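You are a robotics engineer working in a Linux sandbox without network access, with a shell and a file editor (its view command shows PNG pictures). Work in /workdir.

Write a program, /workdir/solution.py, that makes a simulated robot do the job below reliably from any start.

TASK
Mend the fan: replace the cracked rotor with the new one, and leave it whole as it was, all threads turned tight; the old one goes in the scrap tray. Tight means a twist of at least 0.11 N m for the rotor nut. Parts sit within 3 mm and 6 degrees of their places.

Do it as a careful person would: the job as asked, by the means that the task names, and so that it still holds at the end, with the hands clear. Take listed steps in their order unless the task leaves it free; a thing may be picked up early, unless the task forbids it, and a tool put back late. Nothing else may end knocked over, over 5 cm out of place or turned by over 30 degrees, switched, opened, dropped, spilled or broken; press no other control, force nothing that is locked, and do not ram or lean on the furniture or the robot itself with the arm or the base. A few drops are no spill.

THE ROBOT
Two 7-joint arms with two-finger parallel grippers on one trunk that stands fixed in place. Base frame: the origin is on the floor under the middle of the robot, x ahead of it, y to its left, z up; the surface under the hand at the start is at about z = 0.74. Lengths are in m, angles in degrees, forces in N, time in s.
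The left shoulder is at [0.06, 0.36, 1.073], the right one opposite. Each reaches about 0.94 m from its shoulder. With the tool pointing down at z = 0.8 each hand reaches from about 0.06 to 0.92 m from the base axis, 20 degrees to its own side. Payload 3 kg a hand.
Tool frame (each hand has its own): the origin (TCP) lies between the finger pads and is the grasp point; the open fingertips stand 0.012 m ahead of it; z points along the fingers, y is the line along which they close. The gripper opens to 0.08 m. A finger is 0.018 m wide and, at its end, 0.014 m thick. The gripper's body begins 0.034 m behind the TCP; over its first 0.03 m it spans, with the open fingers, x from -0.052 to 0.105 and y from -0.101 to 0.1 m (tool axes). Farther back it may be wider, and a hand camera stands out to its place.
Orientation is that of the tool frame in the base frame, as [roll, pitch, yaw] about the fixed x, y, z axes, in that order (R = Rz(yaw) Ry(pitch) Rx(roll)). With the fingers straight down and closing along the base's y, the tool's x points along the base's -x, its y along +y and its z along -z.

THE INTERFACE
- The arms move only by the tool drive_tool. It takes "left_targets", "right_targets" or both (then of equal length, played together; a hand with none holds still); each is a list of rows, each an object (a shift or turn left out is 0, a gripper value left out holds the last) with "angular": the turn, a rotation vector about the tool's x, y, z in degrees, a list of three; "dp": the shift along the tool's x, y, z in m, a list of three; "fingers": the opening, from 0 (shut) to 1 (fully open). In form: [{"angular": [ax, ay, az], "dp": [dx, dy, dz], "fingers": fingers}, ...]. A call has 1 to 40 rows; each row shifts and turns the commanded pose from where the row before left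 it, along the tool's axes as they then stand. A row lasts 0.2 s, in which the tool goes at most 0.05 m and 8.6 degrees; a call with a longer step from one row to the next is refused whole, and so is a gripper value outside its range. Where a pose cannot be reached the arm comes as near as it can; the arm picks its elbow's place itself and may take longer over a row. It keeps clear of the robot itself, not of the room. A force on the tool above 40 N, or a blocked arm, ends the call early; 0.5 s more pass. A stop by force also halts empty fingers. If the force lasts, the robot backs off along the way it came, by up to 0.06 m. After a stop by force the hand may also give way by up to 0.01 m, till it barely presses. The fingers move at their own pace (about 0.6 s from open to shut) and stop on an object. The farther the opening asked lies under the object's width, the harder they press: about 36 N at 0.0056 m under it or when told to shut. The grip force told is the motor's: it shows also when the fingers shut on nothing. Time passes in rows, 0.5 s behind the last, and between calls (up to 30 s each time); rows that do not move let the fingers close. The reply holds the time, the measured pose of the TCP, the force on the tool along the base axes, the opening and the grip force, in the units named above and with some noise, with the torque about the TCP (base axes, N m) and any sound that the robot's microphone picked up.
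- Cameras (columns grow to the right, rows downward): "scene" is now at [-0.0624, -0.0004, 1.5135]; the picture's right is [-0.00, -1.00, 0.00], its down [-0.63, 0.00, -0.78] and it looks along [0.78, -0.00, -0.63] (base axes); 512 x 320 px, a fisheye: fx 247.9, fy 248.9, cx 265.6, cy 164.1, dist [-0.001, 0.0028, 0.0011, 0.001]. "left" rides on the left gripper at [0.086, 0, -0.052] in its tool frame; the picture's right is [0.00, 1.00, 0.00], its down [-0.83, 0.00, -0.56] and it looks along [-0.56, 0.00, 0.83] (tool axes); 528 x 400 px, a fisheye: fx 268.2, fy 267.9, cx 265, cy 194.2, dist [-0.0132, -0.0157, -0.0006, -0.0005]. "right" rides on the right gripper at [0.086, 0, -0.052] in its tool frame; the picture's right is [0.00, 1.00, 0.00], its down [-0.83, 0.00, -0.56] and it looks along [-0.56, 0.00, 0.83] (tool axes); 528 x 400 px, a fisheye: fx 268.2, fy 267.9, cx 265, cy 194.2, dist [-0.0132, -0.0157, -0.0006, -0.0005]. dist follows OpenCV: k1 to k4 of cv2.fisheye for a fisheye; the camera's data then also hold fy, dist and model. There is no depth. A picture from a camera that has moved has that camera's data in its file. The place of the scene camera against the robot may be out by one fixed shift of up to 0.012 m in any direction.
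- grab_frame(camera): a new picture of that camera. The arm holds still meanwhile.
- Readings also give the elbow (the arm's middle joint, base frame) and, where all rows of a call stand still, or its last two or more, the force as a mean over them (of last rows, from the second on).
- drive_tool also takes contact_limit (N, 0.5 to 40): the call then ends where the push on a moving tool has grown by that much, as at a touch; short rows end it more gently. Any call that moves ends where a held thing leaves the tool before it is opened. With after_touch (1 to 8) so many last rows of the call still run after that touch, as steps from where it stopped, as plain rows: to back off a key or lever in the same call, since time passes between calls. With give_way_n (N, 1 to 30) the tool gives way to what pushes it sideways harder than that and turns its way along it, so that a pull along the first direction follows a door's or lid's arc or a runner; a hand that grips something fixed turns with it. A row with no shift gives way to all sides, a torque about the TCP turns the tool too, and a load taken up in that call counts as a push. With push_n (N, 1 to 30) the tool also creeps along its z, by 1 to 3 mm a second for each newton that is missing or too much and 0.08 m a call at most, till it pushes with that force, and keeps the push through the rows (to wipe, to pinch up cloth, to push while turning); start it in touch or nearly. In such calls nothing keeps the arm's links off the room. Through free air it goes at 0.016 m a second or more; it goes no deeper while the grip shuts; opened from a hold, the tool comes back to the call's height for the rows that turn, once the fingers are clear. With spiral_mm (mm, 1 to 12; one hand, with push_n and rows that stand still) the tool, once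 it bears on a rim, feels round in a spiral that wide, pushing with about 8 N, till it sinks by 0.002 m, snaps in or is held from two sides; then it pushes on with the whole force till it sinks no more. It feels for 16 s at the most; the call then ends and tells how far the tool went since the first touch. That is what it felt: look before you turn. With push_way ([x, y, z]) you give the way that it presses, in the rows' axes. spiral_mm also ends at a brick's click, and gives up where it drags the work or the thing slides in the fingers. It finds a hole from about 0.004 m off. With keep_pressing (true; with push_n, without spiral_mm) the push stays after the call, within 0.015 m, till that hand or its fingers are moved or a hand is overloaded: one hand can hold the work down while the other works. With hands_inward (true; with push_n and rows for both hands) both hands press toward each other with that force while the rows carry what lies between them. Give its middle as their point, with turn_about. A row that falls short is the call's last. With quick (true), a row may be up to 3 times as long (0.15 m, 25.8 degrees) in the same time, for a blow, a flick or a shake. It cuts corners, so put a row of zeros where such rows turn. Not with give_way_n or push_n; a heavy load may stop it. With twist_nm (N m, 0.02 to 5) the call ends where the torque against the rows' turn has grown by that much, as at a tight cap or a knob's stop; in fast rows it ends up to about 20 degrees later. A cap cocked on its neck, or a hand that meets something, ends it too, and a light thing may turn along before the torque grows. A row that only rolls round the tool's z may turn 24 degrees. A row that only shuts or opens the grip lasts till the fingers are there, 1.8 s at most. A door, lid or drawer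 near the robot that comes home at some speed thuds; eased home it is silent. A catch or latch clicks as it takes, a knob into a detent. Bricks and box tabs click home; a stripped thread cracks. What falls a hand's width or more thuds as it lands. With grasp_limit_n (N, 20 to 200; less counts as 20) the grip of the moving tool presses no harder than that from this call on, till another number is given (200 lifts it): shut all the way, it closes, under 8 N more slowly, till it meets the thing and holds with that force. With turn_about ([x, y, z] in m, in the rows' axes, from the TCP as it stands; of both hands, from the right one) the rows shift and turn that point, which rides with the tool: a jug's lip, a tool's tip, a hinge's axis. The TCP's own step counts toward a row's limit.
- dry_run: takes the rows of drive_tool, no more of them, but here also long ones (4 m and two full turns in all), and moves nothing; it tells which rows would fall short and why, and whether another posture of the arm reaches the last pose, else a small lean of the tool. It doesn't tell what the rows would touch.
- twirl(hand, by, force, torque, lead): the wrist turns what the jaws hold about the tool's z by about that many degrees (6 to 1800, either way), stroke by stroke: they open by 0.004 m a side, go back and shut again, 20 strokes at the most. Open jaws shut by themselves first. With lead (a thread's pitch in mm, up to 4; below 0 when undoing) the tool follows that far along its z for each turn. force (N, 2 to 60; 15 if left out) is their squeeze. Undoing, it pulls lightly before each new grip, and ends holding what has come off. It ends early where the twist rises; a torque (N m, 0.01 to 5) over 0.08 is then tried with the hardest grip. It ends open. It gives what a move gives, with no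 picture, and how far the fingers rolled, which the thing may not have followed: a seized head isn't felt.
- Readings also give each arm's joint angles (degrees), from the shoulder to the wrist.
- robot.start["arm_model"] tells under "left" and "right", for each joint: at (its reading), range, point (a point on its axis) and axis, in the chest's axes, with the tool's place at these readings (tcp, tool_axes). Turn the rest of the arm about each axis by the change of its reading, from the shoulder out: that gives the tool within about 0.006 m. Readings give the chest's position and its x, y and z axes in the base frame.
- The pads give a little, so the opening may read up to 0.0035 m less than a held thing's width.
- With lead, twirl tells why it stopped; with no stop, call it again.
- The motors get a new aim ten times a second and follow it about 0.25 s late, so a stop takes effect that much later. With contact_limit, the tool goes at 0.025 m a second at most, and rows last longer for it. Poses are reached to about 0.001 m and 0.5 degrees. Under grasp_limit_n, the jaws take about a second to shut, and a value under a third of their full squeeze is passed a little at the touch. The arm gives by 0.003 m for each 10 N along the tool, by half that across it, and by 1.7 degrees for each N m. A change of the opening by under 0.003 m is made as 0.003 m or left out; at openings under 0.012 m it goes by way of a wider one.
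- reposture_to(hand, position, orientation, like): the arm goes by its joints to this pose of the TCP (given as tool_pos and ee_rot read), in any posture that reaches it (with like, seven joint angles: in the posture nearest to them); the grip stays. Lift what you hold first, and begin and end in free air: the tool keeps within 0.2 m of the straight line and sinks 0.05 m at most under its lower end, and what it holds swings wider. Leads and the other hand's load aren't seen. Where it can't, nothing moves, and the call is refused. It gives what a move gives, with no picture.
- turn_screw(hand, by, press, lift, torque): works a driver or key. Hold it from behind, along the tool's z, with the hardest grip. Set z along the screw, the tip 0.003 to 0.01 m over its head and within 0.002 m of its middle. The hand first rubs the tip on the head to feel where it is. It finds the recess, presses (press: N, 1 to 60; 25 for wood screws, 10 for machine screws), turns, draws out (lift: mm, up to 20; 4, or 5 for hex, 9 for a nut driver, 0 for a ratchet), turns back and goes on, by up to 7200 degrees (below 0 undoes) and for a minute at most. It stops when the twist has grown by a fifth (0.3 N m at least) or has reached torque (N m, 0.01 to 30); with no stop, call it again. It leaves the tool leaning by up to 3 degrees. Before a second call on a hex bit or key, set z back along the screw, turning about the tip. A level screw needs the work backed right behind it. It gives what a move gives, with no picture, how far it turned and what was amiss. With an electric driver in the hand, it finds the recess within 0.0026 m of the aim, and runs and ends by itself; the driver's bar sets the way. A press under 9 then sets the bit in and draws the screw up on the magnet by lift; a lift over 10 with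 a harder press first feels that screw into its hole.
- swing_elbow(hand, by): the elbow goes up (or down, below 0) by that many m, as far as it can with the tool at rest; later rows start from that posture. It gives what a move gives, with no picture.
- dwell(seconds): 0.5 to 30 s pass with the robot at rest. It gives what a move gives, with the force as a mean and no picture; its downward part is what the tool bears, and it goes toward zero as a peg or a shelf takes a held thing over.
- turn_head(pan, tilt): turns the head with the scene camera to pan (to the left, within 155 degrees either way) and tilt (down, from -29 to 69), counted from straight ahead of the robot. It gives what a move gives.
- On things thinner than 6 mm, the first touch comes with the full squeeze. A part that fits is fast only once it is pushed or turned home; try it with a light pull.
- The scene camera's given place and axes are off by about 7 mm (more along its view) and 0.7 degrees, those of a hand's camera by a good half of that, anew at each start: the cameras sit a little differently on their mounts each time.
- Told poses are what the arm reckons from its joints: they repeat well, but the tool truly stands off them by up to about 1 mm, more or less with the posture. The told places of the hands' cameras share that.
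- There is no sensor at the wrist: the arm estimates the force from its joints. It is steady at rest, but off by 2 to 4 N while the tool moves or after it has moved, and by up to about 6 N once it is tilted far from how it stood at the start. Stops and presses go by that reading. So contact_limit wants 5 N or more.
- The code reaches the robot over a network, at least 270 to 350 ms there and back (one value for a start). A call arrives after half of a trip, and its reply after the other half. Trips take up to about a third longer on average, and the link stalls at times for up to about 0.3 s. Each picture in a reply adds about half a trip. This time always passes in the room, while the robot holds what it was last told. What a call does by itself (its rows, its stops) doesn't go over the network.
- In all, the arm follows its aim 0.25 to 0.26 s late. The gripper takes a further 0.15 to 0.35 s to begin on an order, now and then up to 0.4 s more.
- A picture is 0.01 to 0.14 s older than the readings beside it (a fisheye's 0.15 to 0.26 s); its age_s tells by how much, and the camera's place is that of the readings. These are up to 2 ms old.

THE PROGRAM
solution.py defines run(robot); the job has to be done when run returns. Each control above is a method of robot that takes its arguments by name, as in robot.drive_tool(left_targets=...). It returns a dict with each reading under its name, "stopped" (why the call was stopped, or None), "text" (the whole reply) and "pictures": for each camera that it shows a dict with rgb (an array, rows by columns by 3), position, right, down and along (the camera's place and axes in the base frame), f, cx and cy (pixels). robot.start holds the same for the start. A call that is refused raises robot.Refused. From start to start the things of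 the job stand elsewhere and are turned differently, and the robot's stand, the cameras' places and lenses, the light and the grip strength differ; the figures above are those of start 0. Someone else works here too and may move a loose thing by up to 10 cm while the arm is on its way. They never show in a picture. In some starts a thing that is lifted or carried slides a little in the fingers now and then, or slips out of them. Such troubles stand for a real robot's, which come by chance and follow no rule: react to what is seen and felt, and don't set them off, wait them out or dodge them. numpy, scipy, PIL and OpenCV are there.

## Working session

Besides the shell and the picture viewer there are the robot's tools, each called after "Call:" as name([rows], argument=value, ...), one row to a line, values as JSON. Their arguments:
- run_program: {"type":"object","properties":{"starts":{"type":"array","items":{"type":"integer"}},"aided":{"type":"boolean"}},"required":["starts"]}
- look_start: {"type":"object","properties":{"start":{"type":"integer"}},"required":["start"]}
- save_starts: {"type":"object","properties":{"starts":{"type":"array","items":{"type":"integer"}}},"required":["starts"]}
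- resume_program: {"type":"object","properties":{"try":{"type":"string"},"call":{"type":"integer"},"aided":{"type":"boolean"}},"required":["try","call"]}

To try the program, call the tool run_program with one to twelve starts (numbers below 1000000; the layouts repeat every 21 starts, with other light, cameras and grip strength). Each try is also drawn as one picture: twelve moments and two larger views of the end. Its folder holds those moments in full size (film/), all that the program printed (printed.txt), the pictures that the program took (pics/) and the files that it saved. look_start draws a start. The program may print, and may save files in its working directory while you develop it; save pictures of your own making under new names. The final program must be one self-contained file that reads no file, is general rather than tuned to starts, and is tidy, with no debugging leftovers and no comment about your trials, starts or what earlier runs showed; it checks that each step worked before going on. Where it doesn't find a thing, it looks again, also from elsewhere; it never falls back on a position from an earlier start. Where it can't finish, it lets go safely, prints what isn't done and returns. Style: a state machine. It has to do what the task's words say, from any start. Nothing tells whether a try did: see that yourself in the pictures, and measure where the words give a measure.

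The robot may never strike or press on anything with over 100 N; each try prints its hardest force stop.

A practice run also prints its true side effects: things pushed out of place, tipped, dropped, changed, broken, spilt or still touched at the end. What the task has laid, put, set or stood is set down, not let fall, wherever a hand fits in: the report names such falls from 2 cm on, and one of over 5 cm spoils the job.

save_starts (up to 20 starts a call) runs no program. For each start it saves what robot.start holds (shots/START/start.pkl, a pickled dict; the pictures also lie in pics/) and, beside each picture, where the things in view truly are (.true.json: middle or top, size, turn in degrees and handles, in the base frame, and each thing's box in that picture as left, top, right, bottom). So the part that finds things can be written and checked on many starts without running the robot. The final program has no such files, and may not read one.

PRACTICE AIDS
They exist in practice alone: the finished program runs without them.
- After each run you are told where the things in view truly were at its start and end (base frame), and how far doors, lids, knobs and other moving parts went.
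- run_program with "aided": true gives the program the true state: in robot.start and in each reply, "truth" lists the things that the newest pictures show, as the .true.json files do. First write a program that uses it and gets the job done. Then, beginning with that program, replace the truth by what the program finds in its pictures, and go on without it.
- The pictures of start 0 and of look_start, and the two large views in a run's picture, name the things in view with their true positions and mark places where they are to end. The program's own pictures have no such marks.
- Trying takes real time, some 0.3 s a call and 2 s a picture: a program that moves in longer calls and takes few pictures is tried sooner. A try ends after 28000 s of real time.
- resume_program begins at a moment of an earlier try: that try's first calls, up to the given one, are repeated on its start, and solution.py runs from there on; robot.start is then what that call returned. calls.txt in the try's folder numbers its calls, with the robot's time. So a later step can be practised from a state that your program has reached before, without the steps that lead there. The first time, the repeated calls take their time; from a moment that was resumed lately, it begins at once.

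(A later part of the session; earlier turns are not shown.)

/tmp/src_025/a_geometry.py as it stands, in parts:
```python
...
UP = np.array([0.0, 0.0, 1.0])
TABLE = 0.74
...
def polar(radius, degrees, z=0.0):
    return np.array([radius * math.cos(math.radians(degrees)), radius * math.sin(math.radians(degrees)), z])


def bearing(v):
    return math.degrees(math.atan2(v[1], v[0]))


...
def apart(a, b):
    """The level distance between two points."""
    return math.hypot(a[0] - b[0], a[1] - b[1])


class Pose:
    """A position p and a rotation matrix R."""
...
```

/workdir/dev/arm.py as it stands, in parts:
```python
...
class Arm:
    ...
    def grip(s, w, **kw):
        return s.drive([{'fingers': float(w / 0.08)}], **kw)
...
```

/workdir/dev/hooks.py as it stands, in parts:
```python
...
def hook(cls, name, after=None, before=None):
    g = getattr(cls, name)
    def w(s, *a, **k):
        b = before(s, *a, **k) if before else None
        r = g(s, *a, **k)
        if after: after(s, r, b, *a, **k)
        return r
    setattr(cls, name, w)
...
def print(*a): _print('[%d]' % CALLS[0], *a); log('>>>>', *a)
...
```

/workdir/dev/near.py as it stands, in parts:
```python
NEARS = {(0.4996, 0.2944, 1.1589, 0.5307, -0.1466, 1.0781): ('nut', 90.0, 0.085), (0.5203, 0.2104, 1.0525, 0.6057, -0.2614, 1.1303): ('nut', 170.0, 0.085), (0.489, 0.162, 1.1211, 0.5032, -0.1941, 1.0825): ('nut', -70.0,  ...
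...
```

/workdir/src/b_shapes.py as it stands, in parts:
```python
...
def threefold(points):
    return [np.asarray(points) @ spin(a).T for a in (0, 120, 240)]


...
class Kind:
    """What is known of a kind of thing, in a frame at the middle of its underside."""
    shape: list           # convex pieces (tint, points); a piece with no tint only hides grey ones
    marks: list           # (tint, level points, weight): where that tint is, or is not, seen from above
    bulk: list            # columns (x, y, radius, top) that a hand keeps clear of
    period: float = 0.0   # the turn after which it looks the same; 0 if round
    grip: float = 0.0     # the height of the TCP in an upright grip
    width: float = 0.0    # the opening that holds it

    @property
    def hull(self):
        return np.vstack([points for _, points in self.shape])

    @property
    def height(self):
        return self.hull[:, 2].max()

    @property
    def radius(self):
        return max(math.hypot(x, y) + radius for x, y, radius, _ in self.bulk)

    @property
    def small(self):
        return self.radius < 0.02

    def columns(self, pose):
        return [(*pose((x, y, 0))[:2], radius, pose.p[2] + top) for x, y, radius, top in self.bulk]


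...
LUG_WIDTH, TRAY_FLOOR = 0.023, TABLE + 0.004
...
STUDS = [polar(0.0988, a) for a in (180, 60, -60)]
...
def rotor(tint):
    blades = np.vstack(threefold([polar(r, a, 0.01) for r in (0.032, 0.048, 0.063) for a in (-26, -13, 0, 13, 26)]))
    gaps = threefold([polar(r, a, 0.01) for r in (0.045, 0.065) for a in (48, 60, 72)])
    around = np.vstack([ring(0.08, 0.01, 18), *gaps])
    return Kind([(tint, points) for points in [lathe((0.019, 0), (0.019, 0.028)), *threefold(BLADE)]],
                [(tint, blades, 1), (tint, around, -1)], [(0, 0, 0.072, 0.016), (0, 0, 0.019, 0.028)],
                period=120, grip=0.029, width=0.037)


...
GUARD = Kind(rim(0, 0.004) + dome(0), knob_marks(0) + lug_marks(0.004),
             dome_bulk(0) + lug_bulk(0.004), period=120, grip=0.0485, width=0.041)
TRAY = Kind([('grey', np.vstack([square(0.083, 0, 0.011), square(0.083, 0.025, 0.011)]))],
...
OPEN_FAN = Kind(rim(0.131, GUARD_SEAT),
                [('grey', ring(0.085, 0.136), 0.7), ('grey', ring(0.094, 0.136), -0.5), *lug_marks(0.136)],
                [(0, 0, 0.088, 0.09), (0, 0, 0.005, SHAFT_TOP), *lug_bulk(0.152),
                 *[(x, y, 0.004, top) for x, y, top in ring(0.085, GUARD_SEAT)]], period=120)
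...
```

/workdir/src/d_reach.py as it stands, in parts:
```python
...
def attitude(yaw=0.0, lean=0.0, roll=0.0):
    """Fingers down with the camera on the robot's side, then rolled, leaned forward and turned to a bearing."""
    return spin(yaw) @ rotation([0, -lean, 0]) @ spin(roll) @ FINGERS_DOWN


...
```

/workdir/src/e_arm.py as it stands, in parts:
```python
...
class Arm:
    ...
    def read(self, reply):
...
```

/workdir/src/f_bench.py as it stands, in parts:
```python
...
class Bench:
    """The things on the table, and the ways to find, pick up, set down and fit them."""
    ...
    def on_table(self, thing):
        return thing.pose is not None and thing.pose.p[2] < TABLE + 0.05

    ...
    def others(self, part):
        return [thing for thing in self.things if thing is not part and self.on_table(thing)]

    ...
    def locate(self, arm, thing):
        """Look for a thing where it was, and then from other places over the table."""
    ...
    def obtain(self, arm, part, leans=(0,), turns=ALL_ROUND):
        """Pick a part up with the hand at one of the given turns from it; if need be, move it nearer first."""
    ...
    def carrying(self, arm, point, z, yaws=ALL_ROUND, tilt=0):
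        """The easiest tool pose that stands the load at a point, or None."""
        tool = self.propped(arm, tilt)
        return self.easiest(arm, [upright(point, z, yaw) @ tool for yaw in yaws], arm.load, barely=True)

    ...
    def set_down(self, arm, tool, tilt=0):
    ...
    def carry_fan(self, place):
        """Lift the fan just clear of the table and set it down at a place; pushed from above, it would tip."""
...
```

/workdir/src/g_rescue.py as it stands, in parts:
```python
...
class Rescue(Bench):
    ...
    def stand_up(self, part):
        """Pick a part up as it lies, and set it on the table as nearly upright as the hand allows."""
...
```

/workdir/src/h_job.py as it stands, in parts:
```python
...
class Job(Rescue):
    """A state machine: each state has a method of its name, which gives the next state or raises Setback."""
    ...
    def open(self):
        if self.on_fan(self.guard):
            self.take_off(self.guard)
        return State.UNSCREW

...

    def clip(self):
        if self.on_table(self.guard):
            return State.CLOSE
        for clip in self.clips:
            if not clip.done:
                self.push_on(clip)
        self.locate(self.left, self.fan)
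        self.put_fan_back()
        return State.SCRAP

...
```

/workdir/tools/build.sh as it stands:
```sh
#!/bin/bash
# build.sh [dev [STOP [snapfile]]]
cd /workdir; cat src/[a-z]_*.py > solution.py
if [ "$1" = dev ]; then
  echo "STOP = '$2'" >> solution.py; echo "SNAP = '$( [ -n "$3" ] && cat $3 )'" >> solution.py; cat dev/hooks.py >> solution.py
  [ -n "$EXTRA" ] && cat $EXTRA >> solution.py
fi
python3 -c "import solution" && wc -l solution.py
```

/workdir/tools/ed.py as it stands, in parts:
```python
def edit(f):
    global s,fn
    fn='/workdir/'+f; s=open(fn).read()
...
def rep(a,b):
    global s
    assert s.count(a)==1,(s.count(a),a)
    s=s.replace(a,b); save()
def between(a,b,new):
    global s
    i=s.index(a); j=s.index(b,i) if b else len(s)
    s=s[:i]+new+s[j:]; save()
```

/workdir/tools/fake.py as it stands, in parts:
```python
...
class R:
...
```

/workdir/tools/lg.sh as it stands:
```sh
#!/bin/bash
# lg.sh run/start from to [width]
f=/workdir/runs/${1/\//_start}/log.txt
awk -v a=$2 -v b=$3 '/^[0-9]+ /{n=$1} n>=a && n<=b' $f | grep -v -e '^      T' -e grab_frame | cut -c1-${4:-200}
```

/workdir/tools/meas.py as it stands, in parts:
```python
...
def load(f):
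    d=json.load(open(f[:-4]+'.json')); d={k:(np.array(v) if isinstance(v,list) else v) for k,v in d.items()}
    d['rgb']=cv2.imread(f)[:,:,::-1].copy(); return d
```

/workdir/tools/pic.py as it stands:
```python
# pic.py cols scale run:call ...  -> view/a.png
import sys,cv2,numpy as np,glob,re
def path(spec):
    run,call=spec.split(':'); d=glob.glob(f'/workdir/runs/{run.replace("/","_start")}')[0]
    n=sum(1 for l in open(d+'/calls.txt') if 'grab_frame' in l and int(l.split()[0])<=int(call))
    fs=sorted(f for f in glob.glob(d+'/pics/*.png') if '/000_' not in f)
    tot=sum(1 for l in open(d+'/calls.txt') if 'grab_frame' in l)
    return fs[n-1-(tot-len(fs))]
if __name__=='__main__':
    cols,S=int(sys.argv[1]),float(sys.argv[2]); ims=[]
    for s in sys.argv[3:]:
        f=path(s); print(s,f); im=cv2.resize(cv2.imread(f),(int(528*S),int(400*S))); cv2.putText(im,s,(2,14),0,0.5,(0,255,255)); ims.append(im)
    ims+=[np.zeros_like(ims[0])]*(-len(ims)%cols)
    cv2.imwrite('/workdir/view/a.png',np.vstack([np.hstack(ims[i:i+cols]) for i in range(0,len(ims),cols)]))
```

```bash
cd /workdir && python3 - <<'E'
exec(open('tools/ed.py').read())
edit('src/h_job.py')
rep('''    def clip(self):
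        if self.on_table(self.guard):''','''    def clip(self):
        if self.fan.kind is OPEN_FAN:''')
E
cat > tools/mknear.py <<'E'
# mknear.py start:part:bearing:dist ... -> dev/near.py
import sys,pickle
D={}
for a in sys.argv[1:]:
    s,p,b,d=a.split(':'); st=pickle.load(open(f'/workdir/shots/{s}/start.pkl','rb'))
    D[tuple(st['left_tool_pos'])+tuple(st['right_tool_pos'])]=(p,float(b),float(d))
open('/workdir/dev/near.py','w').write('NEARS = %r\n'%D+'''
_init2, _clear = Job.__init__, Bench.clear_round_fan
def __init__(s, robot):
    global NEAR
    _init2(s, robot)
    NEAR = NEARS[min(NEARS, key=lambda k: np.linalg.norm(np.array(k) - [*robot.start['left_tool_pos'], *robot.start['right_tool_pos']]))]
Job.__init__ = __init__
def stage(s, part):
    global NEAR
    _, b0, d = NEAR; NEAR = None; arm = s.left
    s.locate(arm, s.fan); s.obtain(arm, part)
    for b, r in itertools.product([b0 + k * q for k in range(0, 180, 10) for q in (1, -1)], np.arange(d + 0.03, d + 0.12, 0.005)):
        p = s.fan.pose.p + polar(r, b)
        tool = p[0] > s.fan.pose.p[0] - 0.165 and all(apart(p, t.pose.p) > t.kind.radius + part.kind.radius + 0.03 for t in s.others(part) if t is not s.fan) and s.carrying(arm, p, TABLE)
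        if tool: break
    s.set_down(arm, tool)
    s.carry_fan(s.fan.pose + polar(r - d, b))
    print('STAGED', part.name, b, round(r, 3), round(apart(part.pose.p, s.fan.pose.p), 3))
def clear(s):
    if NEAR and NEAR[0].startswith('clip'): return stage(s, s.clips[int(NEAR[0][4])])
    if NEAR and NEAR[0] == 'early': stage(s, s.clips[1])
    _clear(s)
Bench.clear_round_fan = clear
hook(Job, 'mount', before=lambda s: NEAR and NEAR[0] == 'nut' and stage(s, s.nut))
''')
E
python3 tools/mknear.py 0:nut:90:0.085 1:nut:170:0.085 13:nut:60:0.085 6:early:80:0.085 11:clip1:160:0.085 3:clip2:60:0.085 4:-:0:0 2:-:0:0 5:-:0:0 7:-:0:0 8:-:0:0 15:-:0:0
python3 tools/mkdrop.py 0:-:in:0:0 1:-:in:0:0 13:-:in:0:0 6:-:in:0:0 11:-:in:0:0 3:-:in:0:0 4:nut:out:0.11:0.9 2:clip:out:0.12:0.9 5:clip:in:0.125:0.9 7:nut:in:0.115:0.9 8:new:in:0.12:0.9 15:clip:in:0.11:0.9
cat dev/near.py dev/drop.py > dev/both.py; EXTRA=dev/both.py tools/build.sh dev
```

```text
1785 solution.py
```

Call:
run_program(starts=[0,1,13,6,11,3,4,2,5,7,8,15], aided=true)

```text
start 0: the program ran to its end; ended at 1346 s after 460 calls; force stops 0; side effects: none; picture: runs/028_start0/film.png
truly, at the start (base frame, m): new rotor middle [0.751, -0.03, 0.754], turned 89.0 degrees; front fan guard middle [0.699, 0.15, 0.901], turned -90.0 degrees; rotor nut middle [0.71, 0.15, 0.891], turned -90.0 degrees; guard clip middle [0.611, 0.15, 0.89], turned -90.0 degrees; guard clip middle [0.76, 0.064, 0.89], turned -90.0 degrees; guard clip middle [0.76, 0.236, 0.89], turned -90.0 degrees; cracked rotor middle [0.71, 0.143, 0.866], turned -90.0 degrees; scrap tray top [0.805, -0.25, 0.744], turned -90.0 degrees; scrap tray middle [0.805, -0.25, 0.752], turned -90.0 degrees; little desk fan middle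 [0.699, 0.15, 0.816], turned -90.0 degrees
truly, at the end (base frame, m): new rotor middle [0.708, 0.149, 0.866], turned 28.0 degrees; front fan guard middle [0.689, 0.145, 0.901], turned -93.0 degrees; rotor nut middle [0.701, 0.145, 0.891], turned 32.0 degrees; guard clip middle [0.602, 0.151, 0.89], turned -123.0 degrees; guard clip middle [0.746, 0.057, 0.89], turned -77.0 degrees; guard clip middle [0.755, 0.228, 0.89], turned 37.0 degrees; cracked rotor middle [0.802, -0.258, 0.758], turned -105.0 degrees; scrap tray top [0.805, -0.25, 0.744], turned -90.0 degrees; little desk fan middle [0.691, 0.146, 0.816], turned -93.0 degrees
[203] STAGED nut 90.0 0.15 0.085
[253] While trying to turn the nut on tight: loose parts had to come off, to move the fan away from the nut.
[460] The fan is mended and the cracked rotor is in the tray.

start 1: the program ran to its end; ended at 1385 s after 478 calls; force stops 0; side effects: none; picture: runs/028_start1/film.png
truly, at the start (base frame, m): new rotor middle [0.775, -0.111, 0.754], turned 13.0 degrees; front fan guard middle [0.749, 0.1, 0.901], turned -90.0 degrees; rotor nut middle [0.76, 0.1, 0.891], turned -90.0 degrees; guard clip middle [0.661, 0.1, 0.89], turned -90.0 degrees; guard clip middle [0.81, 0.014, 0.89], turned -90.0 degrees; guard clip middle [0.81, 0.186, 0.89], turned -90.0 degrees; cracked rotor middle [0.76, 0.093, 0.866], turned -90.0 degrees; scrap tray top [0.855, -0.3, 0.744], turned -90.0 degrees; little desk fan middle [0.749, 0.1, 0.816], turned -90.0 degrees
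truly, at the end (base frame, m): new rotor middle [0.766, 0.105, 0.866], turned 30.0 degrees; front fan guard middle [0.748, 0.101, 0.901], turned -91.0 degrees; rotor nut middle [0.759, 0.101, 0.891], turned 14.0 degrees; guard clip middle [0.66, 0.102, 0.89], turned -37.0 degrees; guard clip middle [0.808, 0.015, 0.89], turned -86.0 degrees; guard clip middle [0.809, 0.187, 0.89], turned -29.0 degrees; cracked rotor middle [0.854, -0.306, 0.758], turned -119.0 degrees; scrap tray top [0.855, -0.3, 0.744], turned -90.0 degrees
[213] STAGED nut 170.0 0.16 0.083
[266] While trying to turn the nut on tight: loose parts had to come off, to move the fan away from the nut.
[478] The fan is mended and the cracked rotor is in the tray.

start 13: the program ran to its end; ended at 1296 s after 475 calls; force stops 0; side effects: none; picture: runs/028_start13/film.png
truly, at the start (base frame, m): new rotor middle [0.745, 0.056, 0.754], turned -79.0 degrees; front fan guard middle [0.749, 0.25, 0.901], turned -90.0 degrees; rotor nut middle [0.76, 0.25, 0.891], turned -90.0 degrees; guard clip middle [0.661, 0.25, 0.89], turned -90.0 degrees; guard clip middle [0.81, 0.164, 0.89], turned -90.0 degrees; guard clip middle [0.81, 0.336, 0.89], turned -90.0 degrees; cracked rotor middle [0.76, 0.243, 0.866], turned -90.0 degrees; scrap tray top [0.855, -0.15, 0.744], turned -90.0 degrees
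truly, at the end (base frame, m): new rotor middle [0.761, 0.242, 0.866], turned -90.0 degrees; front fan guard middle [0.749, 0.249, 0.901], turned -90.0 degrees; rotor nut middle [0.761, 0.25, 0.891], turned -68.0 degrees; guard clip middle [0.662, 0.25, 0.89], turned -80.0 degrees; guard clip middle [0.81, 0.164, 0.89], turned -26.0 degrees; guard clip middle [0.81, 0.335, 0.89], turned -104.0 degrees; cracked rotor middle [0.858, -0.158, 0.758], turned -75.0 degrees; scrap tray top [0.855, -0.15, 0.744], turned -90.0 degrees; little desk fan middle [0.75, 0.25, 0.816], turned -90.0 degrees
[192] STAGED nut 60.0 0.165 0.085
[246] While trying to turn the nut on tight: loose parts had to come off, to move the fan away from the nut.
[362] While trying to press the clips home: the clip is no longer where it was.
[475] The fan is mended and the cracked rotor is in the tray.

start 6: the program ran to its end; ended at 1165 s after 384 calls; force stops 0; side effects: none; picture: runs/028_start6/film.png
truly, at the start (base frame, m): new rotor middle [0.695, -0.092, 0.754], turned 88.0 degrees; front fan guard middle [0.749, 0.1, 0.901], turned -90.0 degrees; rotor nut middle [0.76, 0.1, 0.891], turned -90.0 degrees; guard clip middle [0.661, 0.1, 0.89], turned -90.0 degrees; guard clip middle [0.81, 0.014, 0.89], turned -90.0 degrees; guard clip middle [0.81, 0.186, 0.89], turned -90.0 degrees; cracked rotor middle [0.76, 0.093, 0.866], turned -90.0 degrees; scrap tray top [0.855, -0.3, 0.744], turned -90.0 degrees; little desk fan middle [0.749, 0.1, 0.816], turned -90.0 degrees; scrap tray middle [0.855, -0.3, 0.752], turned -90.0 degrees
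truly, at the end (base frame, m): new rotor middle [0.765, 0.111, 0.866], turned 28.0 degrees; front fan guard middle [0.748, 0.108, 0.901], turned -93.0 degrees; rotor nut middle [0.759, 0.108, 0.891], turned -34.0 degrees; guard clip middle [0.66, 0.114, 0.89], turned -86.0 degrees; guard clip middle [0.804, 0.02, 0.89], turned 85.0 degrees; guard clip middle [0.813, 0.191, 0.89], turned 100.0 degrees; cracked rotor middle [0.853, -0.306, 0.758], turned -120.0 degrees; scrap tray top [0.855, -0.3, 0.744], turned -90.0 degrees
[250] STAGED clip 80.0 0.155 0.086
[384] The fan is mended and the cracked rotor is in the tray.

start 11: the program ran to its end; ended at 1405 s after 488 calls; force stops 0; side effects: none; picture: runs/028_start11/film.png
truly, at the start (base frame, m): new rotor middle [0.804, -0.042, 0.754], turned 179.0 degrees; front fan guard middle [0.749, 0.15, 0.901], turned -90.0 degrees; rotor nut middle [0.76, 0.15, 0.891], turned -90.0 degrees; guard clip middle [0.661, 0.15, 0.89], turned -90.0 degrees; guard clip middle [0.81, 0.064, 0.89], turned -90.0 degrees; guard clip middle [0.81, 0.236, 0.89], turned -90.0 degrees; cracked rotor middle [0.76, 0.143, 0.866], turned -90.0 degrees; scrap tray top [0.855, -0.25, 0.744], turned -90.0 degrees; little desk fan middle [0.749, 0.15, 0.816], turned -90.0 degrees
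truly, at the end (base frame, m): new rotor middle [0.754, 0.154, 0.866], turned 150.0 degrees; front fan guard middle [0.75, 0.15, 0.901], turned -90.0 degrees; rotor nut middle [0.76, 0.151, 0.891], turned -39.0 degrees; guard clip middle [0.661, 0.151, 0.89], turned -86.0 degrees; guard clip middle [0.81, 0.065, 0.89], turned -78.0 degrees; guard clip middle [0.81, 0.236, 0.89], turned -118.0 degrees; cracked rotor middle [0.85, -0.252, 0.758], turned -165.0 degrees; scrap tray top [0.855, -0.25, 0.744], turned -90.0 degrees
[261] STAGED clip 160.0 0.155 0.085
[363] While trying to press the clips home: loose parts had to come off, to move the fan away from the clip.
[488] The fan is mended and the cracked rotor is in the tray.

start 3: the program ran to its end; ended at 1844 s after 626 calls; force stops 0; side effects: fn body was pushed out of place; picture: runs/028_start3/film.png
truly, at the start (base frame, m): new rotor middle [0.755, -0.103, 0.754], turned 121.0 degrees; front fan guard middle [0.699, 0.1, 0.901], turned -90.0 degrees; rotor nut middle [0.71, 0.1, 0.891], turned -90.0 degrees; guard clip middle [0.611, 0.1, 0.89], turned -90.0 degrees; guard clip middle [0.76, 0.014, 0.89], turned -90.0 degrees; guard clip middle [0.76, 0.186, 0.89], turned -90.0 degrees; cracked rotor middle [0.71, 0.093, 0.866], turned -90.0 degrees; scrap tray top [0.805, -0.3, 0.744], turned -90.0 degrees; little desk fan middle [0.699, 0.1, 0.816], turned -90.0 degrees
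truly, at the end (base frame, m): new rotor middle [0.742, 0.171, 0.866], turned 149.0 degrees; front fan guard middle [0.737, 0.168, 0.901], turned -92.0 degrees; rotor nut middle [0.748, 0.168, 0.891], turned -180.0 degrees; guard clip middle [0.792, 0.242, 0.749], turned 107.0 degrees; guard clip middle [0.796, 0.081, 0.89], turned -42.0 degrees; guard clip middle [0.8, 0.252, 0.891], turned 2.0 degrees; cracked rotor middle [0.802, -0.307, 0.758], turned -105.0 degrees; scrap tray top [0.805, -0.3, 0.744], turned -90.0 degrees; little desk fan middle [0.738, 0.168, 0.816], turned -91.0 degrees; scrap tray middle [0.805, -0.3, 0.752], turned -90.0 degrees
[271] STAGED clip 60.0 0.165 0.086
[344] While trying to press the clips home: a clip is not on its stud.
[356] While trying to press the clips home: the clip is out of reach.
[366] While trying to press the clips home: the clip is out of reach.
[376] While trying to press the clips home: the clip is out of reach.
[388] While trying to press the clips home: the clip is out of reach.
[404] While trying to press the clips home: the clip is not to be seen.
[514] While trying to press the clips home: the clip is lost.
[625] While trying to press the clips home: the clip is lost.
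[626] Not done: press the clips home; lay the cracked rotor in the scrap tray.

start 4: the program ran to its end; ended at 1521 s after 471 calls; force stops 0; side effects: none; picture: runs/028_start4/film.png
truly, at the start (base frame, m): new rotor middle [0.896, 0.136, 0.754], turned 177.0 degrees; front fan guard middle [0.699, 0.25, 0.901], turned -90.0 degrees; rotor nut middle [0.71, 0.25, 0.891], turned -90.0 degrees; guard clip middle [0.611, 0.25, 0.89], turned -90.0 degrees; guard clip middle [0.76, 0.164, 0.89], turned -90.0 degrees; guard clip middle [0.76, 0.336, 0.89], turned -90.0 degrees; cracked rotor middle [0.71, 0.243, 0.866], turned -90.0 degrees; scrap tray top [0.805, -0.15, 0.744], turned -90.0 degrees; little desk fan middle [0.699, 0.25, 0.816], turned -90.0 degrees
truly, at the end (base frame, m): new rotor middle [0.703, 0.256, 0.866], turned 146.0 degrees; front fan guard middle [0.697, 0.252, 0.901], turned -94.0 degrees; rotor nut middle [0.709, 0.251, 0.891], turned -137.0 degrees; guard clip middle [0.61, 0.259, 0.89], turned -118.0 degrees; guard clip middle [0.752, 0.162, 0.89], turned -77.0 degrees; guard clip middle [0.764, 0.333, 0.89], turned 6.0 degrees; cracked rotor middle [0.806, -0.158, 0.758], turned -90.0 degrees; scrap tray top [0.805, -0.15, 0.744], turned -90.0 degrees; little desk fan middle [0.698, 0.252, 0.816], turned -94.0 degrees
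[170] DROP ('nut', 'out', 0.11, 0.9)
[174] While trying to take the nut off: the nut slipped out of the fingers.
[471] The fan is mended and the cracked rotor is in the tray.

start 2: the program ran to its end; ended at 1141 s after 368 calls; force stops 0; side effects: none; picture: runs/028_start2/film.png
truly, at the start (base frame, m): new rotor middle [0.755, -0.098, 0.754], turned 177.0 degrees; front fan guard middle [0.699, 0.1, 0.901], turned -90.0 degrees; rotor nut middle [0.71, 0.1, 0.891], turned -90.0 degrees; guard clip middle [0.611, 0.1, 0.89], turned -90.0 degrees; guard clip middle [0.76, 0.014, 0.89], turned -90.0 degrees; guard clip middle [0.76, 0.186, 0.89], turned -90.0 degrees; cracked rotor middle [0.71, 0.093, 0.866], turned -90.0 degrees; scrap tray top [0.805, -0.3, 0.744], turned -90.0 degrees; little desk fan middle [0.699, 0.1, 0.816], turned -90.0 degrees
truly, at the end (base frame, m): new rotor middle [0.702, 0.103, 0.866], turned 147.0 degrees; front fan guard middle [0.697, 0.099, 0.901], turned -94.0 degrees; rotor nut middle [0.707, 0.099, 0.891], turned -177.0 degrees; guard clip middle [0.609, 0.105, 0.89], turned -43.0 degrees; guard clip middle [0.752, 0.01, 0.89], turned -90.0 degrees; guard clip middle [0.762, 0.182, 0.89], turned -20.0 degrees; cracked rotor middle [0.803, -0.307, 0.758], turned -119.0 degrees; scrap tray top [0.805, -0.3, 0.744], turned -90.0 degrees; scrap tray middle [0.805, -0.3, 0.752], turned -90.0 degrees
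[30] While trying to bring the new rotor within reach: the new rotor is no longer where it was.
[49] DROP ('clip', 'out', 0.12, 0.9)
[53] While trying to pull the clips off: the clip slipped out of the fingers.
[368] The fan is mended and the cracked rotor is in the tray.

start 5: the program ran to its end; ended at 1268 s after 415 calls; force stops 0; side effects: none; picture: runs/028_start5/film.png
truly, at the start (base frame, m): new rotor middle [0.697, 0.005, 0.754], turned -99.0 degrees; front fan guard middle [0.699, 0.2, 0.901], turned -90.0 degrees; rotor nut middle [0.71, 0.2, 0.891], turned -90.0 degrees; guard clip middle [0.611, 0.2, 0.89], turned -90.0 degrees; guard clip middle [0.76, 0.114, 0.89], turned -90.0 degrees; guard clip middle [0.76, 0.286, 0.89], turned -90.0 degrees; cracked rotor middle [0.71, 0.193, 0.866], turned -90.0 degrees; scrap tray top [0.805, -0.2, 0.744], turned -90.0 degrees; little desk fan middle [0.699, 0.2, 0.816], turned -90.0 degrees; scrap tray middle [0.805, -0.2, 0.752], turned -90.0 degrees
truly, at the end (base frame, m): new rotor middle [0.702, 0.204, 0.866], turned 150.0 degrees; front fan guard middle [0.698, 0.2, 0.901], turned -89.0 degrees; rotor nut middle [0.709, 0.2, 0.891], turned 8.0 degrees; guard clip middle [0.61, 0.198, 0.89], turned -128.0 degrees; guard clip middle [0.76, 0.116, 0.89], turned -84.0 degrees; guard clip middle [0.757, 0.287, 0.89], turned 12.0 degrees; cracked rotor middle [0.796, -0.201, 0.758], turned -165.0 degrees; scrap tray top [0.805, -0.2, 0.744], turned -90.0 degrees; little desk fan middle [0.698, 0.2, 0.816], turned -89.0 degrees
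[168] While trying to put the new rotor on: the new rotor slipped out of the fingers.
[288] DROP ('clip', 'in', 0.125, 0.9)
[292] While trying to press the clips home: the clip slipped out of the fingers.
[415] The fan is mended and the cracked rotor is in the tray.

start 7: the program ran to its end; ended at 1313 s after 464 calls; force stops 0; side effects: none; picture: runs/028_start7/film.png
truly, at the start (base frame, m): new rotor middle [0.817, -0.01, 0.754], turned -73.0 degrees; front fan guard middle [0.699, 0.2, 0.901], turned -90.0 degrees; rotor nut middle [0.71, 0.2, 0.891], turned -90.0 degrees; guard clip middle [0.611, 0.2, 0.89], turned -90.0 degrees; guard clip middle [0.76, 0.114, 0.89], turned -90.0 degrees; guard clip middle [0.76, 0.286, 0.89], turned -90.0 degrees; cracked rotor middle [0.71, 0.193, 0.866], turned -90.0 degrees; scrap tray top [0.805, -0.2, 0.744], turned -90.0 degrees; little desk fan middle [0.699, 0.2, 0.816], turned -90.0 degrees
truly, at the end (base frame, m): new rotor middle [0.71, 0.194, 0.866], turned -89.0 degrees; front fan guard middle [0.698, 0.201, 0.901], turned -90.0 degrees; rotor nut middle [0.71, 0.201, 0.891], turned -40.0 degrees; guard clip middle [0.611, 0.2, 0.89], turned -112.0 degrees; guard clip middle [0.76, 0.116, 0.89], turned -83.0 degrees; guard clip middle [0.759, 0.287, 0.89], turned 5.0 degrees; cracked rotor middle [0.8, -0.204, 0.758], turned -165.0 degrees; scrap tray top [0.805, -0.2, 0.744], turned -90.0 degrees; little desk fan middle [0.699, 0.201, 0.816], turned -90.0 degrees
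[207] DROP ('nut', 'in', 0.115, 0.9)
[211] While trying to turn the nut on tight: the nut slipped out of the fingers.
[259] While trying to turn the nut on tight: loose parts had to come off, to move the fan away from the nut.
[464] The fan is mended and the cracked rotor is in the tray.

start 8: the program ran to its end; ended at 2208 s after 696 calls; force stops 0; side effects: fn rotor on the floor; picture: runs/028_start8/film.png
truly, at the start (base frame, m): new rotor middle [0.843, -0.075, 0.754], turned -93.0 degrees; front fan guard middle [0.699, 0.15, 0.901], turned -90.0 degrees; rotor nut middle [0.71, 0.15, 0.891], turned -90.0 degrees; guard clip middle [0.611, 0.15, 0.89], turned -90.0 degrees; guard clip middle [0.76, 0.064, 0.89], turned -90.0 degrees; guard clip middle [0.76, 0.236, 0.89], turned -90.0 degrees; cracked rotor middle [0.71, 0.143, 0.866], turned -90.0 degrees; scrap tray top [0.805, -0.25, 0.744], turned -90.0 degrees; little desk fan middle [0.699, 0.15, 0.816], turned -90.0 degrees
truly, at the end (base frame, m): 
[178] DROP ('new', 'in', 0.12, 0.9)
[182] While trying to put the new rotor on: the new rotor slipped out of the fingers.
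[208] While trying to put the new rotor on: the new rotor slipped out of the fingers.
[315] While trying to put the new rotor on: the new rotor is lost.
[391] While trying to put the new rotor on: the new rotor is lost.
[467] While trying to put the new rotor on: the new rotor is lost.
[543] While trying to put the new rotor on: the new rotor is lost.
[619] While trying to put the new rotor on: the new rotor is lost.
[695] While trying to put the new rotor on: the new rotor is lost.
[696] Not done: put the new rotor on; turn the nut on tight; put the guard back; press the clips home; lay the cracked rotor in the scrap tray.

start 15: the program ran to its end; ended at 1323 s after 465 calls; force stops 0; side effects: none; picture: runs/028_start15/film.png
truly, at the start (base frame, m): new rotor middle [0.716, -0.016, 0.754], turned 98.0 degrees; front fan guard middle [0.749, 0.2, 0.901], turned -90.0 degrees; rotor nut middle [0.76, 0.2, 0.891], turned -90.0 degrees; guard clip middle [0.661, 0.2, 0.89], turned -90.0 degrees; guard clip middle [0.81, 0.114, 0.89], turned -90.0 degrees; guard clip middle [0.81, 0.286, 0.89], turned -90.0 degrees; cracked rotor middle [0.76, 0.193, 0.866], turned -90.0 degrees; scrap tray top [0.855, -0.2, 0.744], turned -90.0 degrees; little desk fan middle [0.749, 0.2, 0.816], turned -90.0 degrees
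truly, at the end (base frame, m): new rotor middle [0.753, 0.201, 0.866], turned 154.0 degrees; front fan guard middle [0.749, 0.198, 0.901], turned -90.0 degrees; rotor nut middle [0.76, 0.198, 0.891], turned -36.0 degrees; guard clip middle [0.661, 0.198, 0.89], turned -128.0 degrees; guard clip middle [0.809, 0.112, 0.89], turned -54.0 degrees; guard clip middle [0.809, 0.284, 0.89], turned 12.0 degrees; cracked rotor middle [0.853, -0.196, 0.758], turned 120.0 degrees; scrap tray top [0.855, -0.2, 0.744], turned -90.0 degrees; little desk fan middle [0.749, 0.198, 0.816], turned -90.0 degrees
[218] While trying to put the guard back: the guard is no longer where it was.
[249] DROP ('clip', 'in', 0.11, 0.9)
[253] While trying to press the clips home: the clip slipped out of the fingers.
[300] While trying to press the clips home: loose parts had to come off, to move the fan away from the clip.
[465] The fan is mended and the cracked rotor is in the tray.
```

```bash
cd /workdir && tools/build.sh; tools/lg.sh 028/3 340 346 150 | grep -v look_at; echo; tools/lg.sh 028/8 197 209 200 | grep -v look_at; awk '/^[0-9]+ /{n=$1} /^      T/ && n>=196 && n<=214 {print n, $0}' runs/028_start8/log.txt | grep -o '^[0-9]*\|new rotor[^;]*' | tr '\n' ' '; python3 tools/pic.py 4 0.7 $(awk '$1>=190 && $1<=216 && $4=="grab_frame" {print "028/8:"$1}' runs/028_start8/calls.txt | head -8) >/dev/null
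```

```text
1664 solution.py
340 1050.4 L push_on.thread_on.seek [0.7982,0.2512,0.9032] [-179.6,0.1,-139.6] [1.5,0.2,2.8] Mz -0.07 o 0.015 g 33.9 the left tool went since the firs
341 1051.7 L push_on.release.jaws [0.7982,0.2511,0.9032] [-179.5,0.2,-139.6] [0.0,0.1,2.8] Mz -0.07 o 0.0259 g 0.0 
342 1052.9 L release.move.move [0.7978,0.2512,0.9323] [-179.6,0.1,-139.6] [-0.6,1.6,2.1] Mz -0.22 o 0.0259 g 0.0 
343 1056.2 L travel.move.move [0.7751,0.254,1.0003] [180.0,0.2,171.8] [1.8,-0.2,1.2] Mz -0.07 o 0.08 g 0.0 
      spot clip False [0.7999 0.2505 0.881 ] yaw -1.7 tilt 0.0 q 0.97
      spot clip True [0.8838 0.2478 0.74  ] yaw 0.2 tilt 0.0 q 0.60
>>>> While trying to press the clips home: a clip is not on its stud.
==== STATE CLIP
345 1059.1 L travel.move.move [0.7234,0.1726,0.9997] [-180.0,0.2,164.5] [0.7,1.0,1.5] Mz -0.31 o 0.08 g 0.0 
      spot fan True [0.7478 0.1664 0.74  ] yaw -1.7 tilt 0.0 q 0.91

198 672.9 L travel.move.move [0.679,-0.0072,0.8648] [179.9,0.1,-30.6] [-1.0,1.1,0.1] Mz 0.15 o 0.08 g 0.1 
      search new rotor [0.6664 0.0005 0.7688] yaw -56.0 tilt 179.8 [ 0.0005  0.0027 -1.    ] q 0.93
200 686.4 L travel.move.move [0.6665,-0.0006,0.95] [179.9,30.0,-144.9] [-0.7,0.2,1.0] Mz 0.0 o 0.049 g 0.0 
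201 690.4 L travel.move.move [0.6653,-0.0002,0.8137] [179.9,30.0,-144.9] [-0.4,-0.2,0.5] Mz -0.03 o 0.049 g 0.1 
202 694.8 L recover.stand_up.feel [0.6658,-0.0006,0.78] [-179.9,30.0,-144.8] [-0.5,0.7,3.8] Mz -0.04 o 0.049 g 0.6 
203 696.8 L stand_up.grasp.jaws [0.6648,-0.0011,0.7796] [179.7,30.0,-145.0] [-1.1,0.3,4.2] Mz -0.11 o 0.0371 g 32.8 
204 700.2 L recover.stand_up.feel [0.6645,-0.0002,0.827] [179.5,29.9,-145.1] [-0.8,0.3,-1.3] Mz -0.29 o 0.0371 g 33.1 
      hold new rotor [2.8 0.1 9.9] d [-0.8  0.  -0.6] [-1.9  0.   5.1] [0.6665 0.0014 0.8171] yaw 34.9 tilt 175.6 q 0.40
206 712.7 L travel.move.move [0.5692,-0.0748,1.0129] [141.1,-77.2,59.7] [-0.9,0.1,1.3] Mz -0.06 o 0.0368 g 32.9 
207 714.3 L travel.move.move [0.5691,-0.075,0.967] [141.2,-77.3,59.6] [-0.7,0.0,1.4] Mz -0.16 o 0.0 g 25.6 heard: thud | stopped in row 5 (left hand): the held thing left the tool; the commanded pose 
208 716.0 R move.move.halted [0.4996,-0.4203,1.0362] [179.4,0.4,-179.9] [1.6,1.4,-2.8] Mz -0.03 o 0.049 g 0.2 
>>>> While trying to put the new rotor on: the new rotor slipped out of the fingers.
209 723.4 L travel.move.move [0.4996,0.4201,1.0397] [179.9,0.1,-180.0] [-0.5,0.4,1.3] Mz 0.13 o 0.0 g 25.4 
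197 new rotor [0.66,0.003,0.754] 156.0 180 199 new rotor [0.66,0.003,0.754] 156.0 180 205 new rotor [0.658,0.004,0.804] 159.0 172 211 new rotor [0.782,0.021,0.754] 25.0 180 213 new rotor [0.782,0.021,0.754] 25.0 180 
```

View /workdir/view/a.png

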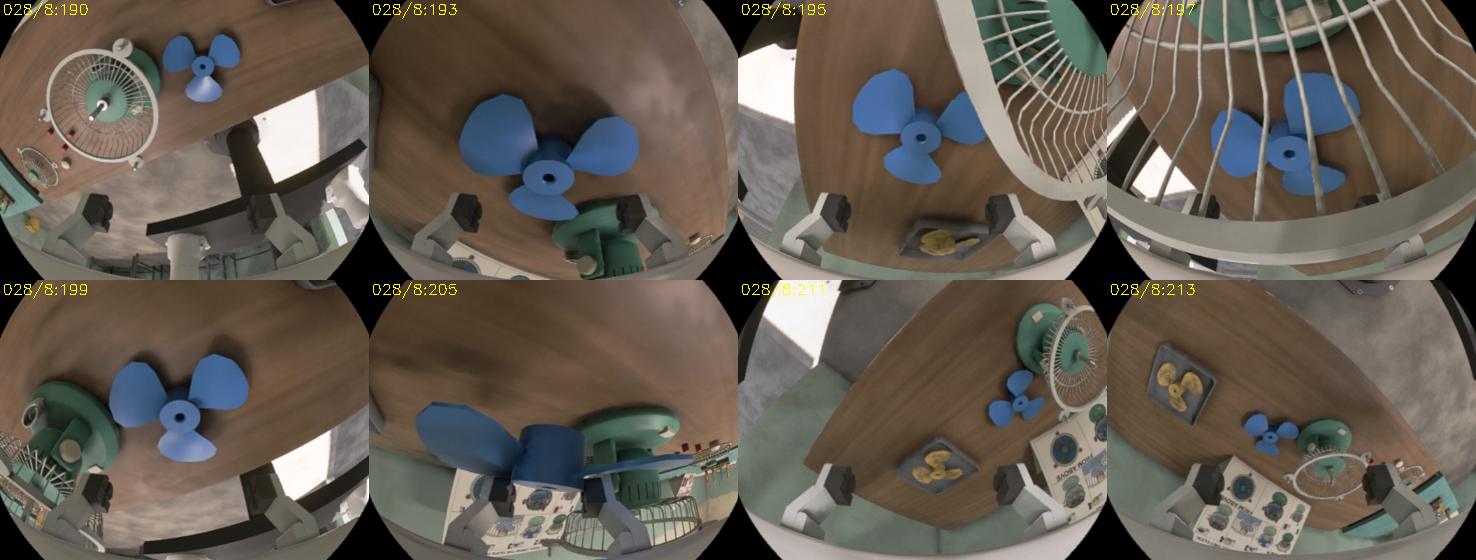

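```bash
cd /workdir && tools/lg.sh 028/8 224 242 200 | grep -v look_at; awk '/^[0-9]+ /{n=$1} /^      T/ && n>=224 && n<=254 {print n, $0}' runs/028_start8/log.txt | grep -o '^[0-9]*\|new rotor[^;]*' | tr '\n' ' '; python3 tools/pic.py 4 0.7 $(awk '$1>=226 && $1<=256 && $4=="grab_frame" {print "028/8:"$1}' runs/028_start8/calls.txt | head -4) >/dev/null; grep -h "search .*rotor\|search guard" runs/02[1-8]_start*/log.txt | sed 's/.*search \([a-z ]*\).*tilt \([0-9]*\).*/\1\2/' | sort | uniq -c | tr '\n' ';'
```

```text
225 773.3 L travel.move.move [0.7681,0.0488,1.0007] [-180.0,0.1,64.7] [-0.4,0.4,-0.5] Mz -0.03 o 0.08 g 0.1 
      search new rotor [0.7749 0.0188 0.7688] yaw -22.5 tilt 179.5 [ 0.0075 -0.0041 -1.    ] q 1.00
227 781.9 L travel.move.move [0.499,0.4202,1.0412] [180.0,0.0,179.8] [-0.6,0.1,-1.3] Mz 0.0 o 0.08 g 0.0 
228 789.8 R travel.move.move [0.7736,0.0216,0.8148] [-179.2,30.5,-103.0] [2.0,1.6,-0.5] Mz 0.07 o 0.049 g 0.1 
229 794.2 R recover.stand_up.feel [0.7742,0.0218,0.7795] [-179.2,30.5,-103.0] [3.2,1.8,0.9] Mz 0.03 o 0.049 g 0.0 
230 796.2 R stand_up.grasp.jaws [0.7743,0.0218,0.7796] [-179.2,30.5,-103.0] [3.0,1.8,0.7] Mz 0.04 o 0.036 g 33.2 
231 799.6 R recover.stand_up.feel [0.773,0.0221,0.8288] [-179.2,30.5,-103.0] [1.5,3.6,-1.3] Mz -0.15 o 0.036 g 33.1 
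      hold new rotor [7.1 0.5 7.6] d [-0.8  0.5 -0.3] [-1.  -0.5 -0.9] [0.7722 0.02   0.8186] yaw 178.1 tilt 179.6 q 0.54
233 814.9 R travel.move.move [0.5692,-0.0665,0.9166] [178.9,-70.2,-17.5] [1.8,1.8,2.1] Mz -0.32 o 0.0357 g 32.1 
234 818.0 R travel.move.move [0.5703,-0.0659,0.8276] [179.0,-70.1,-17.5] [0.2,1.6,3.6] Mz -0.34 o 0.0357 g 32.5 
      hold new rotor [7.1 0.5 7.6] d [0. 0. 0.] [0. 0. 0.] [ 0.5793 -0.0693  0.8317] yaw -88.8 tilt 79.8 q 0.04
236 820.5 R park.set_down.feel [0.5707,-0.0663,0.8035] [175.8,-69.7,-15.0] [0.9,1.4,2.8] Mz -0.38 o 0.0357 g 32.5 
237 824.2 R set_down.sink.feel [0.5712,-0.0664,0.7848] [175.9,-69.8,-15.1] [2.0,1.2,4.1] Mz -0.31 o 0.0357 g 32.4 
238 825.6 R set_down.release.jaws [0.5711,-0.0664,0.7848] [175.9,-69.8,-15.1] [2.2,1.4,3.1] Mz -0.33 o 0.0476 g 0.1 
239 827.9 R release.move.move [0.4903,-0.0383,0.8162] [175.9,-69.8,-15.1] [-0.7,1.9,1.2] Mz -0.14 o 0.0476 g 0.1 
240 836.6 R travel.move.move [0.5637,-0.0515,1.0302] [-179.5,0.0,134.2] [1.5,0.4,-1.0] Mz -0.1 o 0.0798 g 0.1 heard: thud, thud
241 838.1 R travel.move.move [0.5635,-0.0512,1.0206] [-179.6,0.0,134.2] [1.4,1.4,-1.2] Mz -0.09 o 0.0798 g 0.0 
224 new rotor [0.782,0.021,0.754] 25.0 180 226 new rotor [0.782,0.021,0.754] 25.0 180 232 new rotor [0.779,0.022,0.803] 25.0 180 235 new rotor [0.595,-0.069,0.836] 45.0 54       6 cracked rotor 0;      1 cracked rotor 11;      1 cracked rotor 174;      7 guard 0;      7 guard 174;     16 guard 177;      1 guard 179;      8 new rotor 0;      3 new rotor 179;      1 new rotor 20;      1 new rotor 21;
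```

View /workdir/view/a.png

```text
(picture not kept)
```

```bash
cd /workdir && grep -n "LUG_WIDTH" src/*.py && sed -n '/def tumbled_grips/,/def stand_up/p' src/g_rescue.py && ls runs/028_start8 | grep snap; grep -n "def claim" -A 12 src/f_bench.py
```

```text
src/b_shapes.py:54:LUG_WIDTH, TRAY_FLOOR = 0.023, TABLE + 0.004
src/g_rescue.py:93:            return grips + [(grip, LUG_WIDTH, 100 + skew) for grip, skew in by_lug if grip.R[2, 2] < -0.4]
    def tumbled_grips(kind, pose):
        """Grips on a part that lies anyhow: the tool's pose, the width held, and how far it is from the usual grip."""
        frame = spin(bearing(pose.R[:, 2])) @ rotation([0, pose.tilt, 0])
        across = [(frame @ attitude(yaw, lean), kind.width, abs(lean))
                  for yaw in ALL_ROUND for lean in range(-180, 180, 6)]
        if kind.small:
            endwise = [(attitude(bearing(pose.R[:, 2]) + turn, lean), kind.height - 0.001, 200)
                       for turn in (-90, 90) for lean in LEANS if abs(pose.tilt - 90) < 20]
            floor = max(TABLE, pose(kind.hull)[:, 2].min())
            return [(Pose(pose(UP * 0.0095), R).at(floor + lift + tip_depth(R)), width, skew + 2000 * lift)
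                    for R, width, skew in across + endwise if R[2, 2] < -0.6 and abs(R[2, 1]) < 0.1
                    for lift in np.linspace(0.002, kind.radius - 0.002, 3)]
        grips = [(Pose(pose(UP * (kind.grip - 0.012 + tip_depth(frame.T @ R))), R), width, skew)
                 for R, width, skew in across if R[2, 2] < -0.6 and skew < 40]
        if kind is GUARD:
            by_lug = [(pose @ Pose(stud * 1.04 + UP * 0.002, attitude(bearing(stud), -skew, roll)), skew)
                      for stud in STUDS for skew in range(0, 181, 6) for roll in (0, 180)]
            return grips + [(grip, LUG_WIDTH, 100 + skew) for grip, skew in by_lug if grip.R[2, 2] < -0.4]
        return grips + [(Pose(pose(UP * (0.004 - tip_depth(frame.T @ R))), R), width, skew)
                        for R, width, skew in across if R[2, 2] < -0.6 and skew >= 150]

    def stand_up(self, part):
snap_000_SURVEY.txt
snap_013_FETCH.txt
snap_041_UNCLIP.txt
snap_105_OPEN.txt
snap_120_UNSCREW.txt
snap_146_REMOVE.txt
snap_166_MOUNT.txt
78:    def claim(self, thing, poses):
79-        """Give a thing the first of the poses that is not a look-alike's; True if there is one."""
80-        twins = [other for other in self.things if other.kind is thing.kind and other is not thing and not other.astray]
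81-        taken = [(self.where(twin).p, 0.014) for twin in twins]
82-        if thing is self.nut:
83-            taken.append((self.guard.pose.p, 0.1))
84-        for pose in poses:
85-            if all(apart(pose.p, point) > radius for point, radius in taken):
86-                thing.seen_at(pose)
87-                return True
88-        return False
89-
90-    def spot(self, view, thing, radius, z=None):
```

```bash
cd /workdir && python3 - <<'E'
exec(open('tools/ed.py').read())
edit('src/b_shapes.py')
rep("LUG_WIDTH, TRAY_FLOOR = 0.023, TABLE + 0.004","TRAY_FLOOR = TABLE + 0.004")
rep('''    width: float = 0.0    # the opening that holds it
''','''    width: float = 0.0    # the opening that holds it
    ears: tuple = ()      # (point, width) of the lugs or blades by which it can be turned over
''')
rep("period=120, grip=0.029, width=0.037)","""period=120, grip=0.029, width=0.037,
                ears=tuple((point, 0.0655) for point in threefold((0.048, 0, 0.0095))))""")
rep("period=120, grip=0.0485, width=0.041)","""period=120, grip=0.0485, width=0.041,
             ears=tuple((stud * 1.04 + UP * 0.002, 0.023) for stud in STUDS))""")
edit('src/g_rescue.py')
between("        if kind is GUARD:","    def stand_up(",'''        by_ear = [(pose @ Pose(point, attitude(bearing(point), -skew, roll)), width, 100 + skew)
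                  for point, width in kind.ears for skew in range(0, 181, 6) for roll in (0, 180)]
        return grips + [grip for grip in by_ear if grip[0].R[2, 2] < -0.4]

''')
edit('src/f_bench.py')
rep("if all(apart(pose.p, point) > radius for point, radius in taken):","if all(np.linalg.norm(pose.p - point) > radius for point, radius in taken):")
E
cat > dev/x_rot.py <<'E'

_run = Job.run
def _r(s, state):
    for arm in (s.left, s.right): arm.read(arm.robot.start); arm.aim = arm.pose
    s.new.astray, s.new.pose = True, Pose((0.7, 0, 0.9))
    _run(s, state)
Job.run = _r
E
EXTRA=dev/x_rot.py tools/build.sh dev SCREW runs/028_start8/snap_166_MOUNT.txt; cat tools/t16.py | head -30
```

```text
1748 solution.py
# planning of stand_up for typical falls
import sys; sys.argv=sys.argv[:1]+sys.argv[1:]; sys.path.insert(0,'/workdir/tools')
from fake import *
import fake
np.set_printoptions(suppress=True,precision=3)
def upto(n,state):
    r,j=make(n); st=State.SURVEY
    while st is not state: st=getattr(j,st.name.lower())()
    print(); return r,j
_g=Bench.grasp
def g(s,arm,part,w=None):
    if w: print('\n   grip',arm.side,part.name,w,arm.pose.p,'z',arm.pose.R[:,2],'x',arm.pose.R[:,0],end=' ')
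    _g(s,arm,part,w)
Bench.grasp=g
for n in sys.argv[1:]:
    r,j=upto(n,State.OPEN); j.fan.kind=OPEN_FAN; f=j.fan.pose.p
    for off,yaw in (((-0.06,0.3),20),((0.1,0.25),70),((-0.1,0.45),50)):
        j.guard.pose=Pose([f[0]+off[0],f[1]+off[1],0.787],spin(yaw)@rotation([180,0,0])); j.guard.astray=True; t=time.time()
        try: j.stand_up(j.guard)
        except Setback as e: print(e)
        print('cpu %.0f'%(time.time()-t)); r.m=[]
    for a in (100,180,-60):
        R=spin(a+90)@rotation([0,90,0]); P=Pose(f+polar(0.057,a,0.116)-R[:,2]*0.0095,R); j.old.pose=j.place_of(j.old); j.old.astray=False
        for k in range(2):
            j.nut.pose=P; j.nut.astray=True; t=time.time()
            try: j.stand_up(j.nut)
            except Setback as e: print(e)
        print('cpu %.0f'%(time.time()-t)); r.m=[]
```

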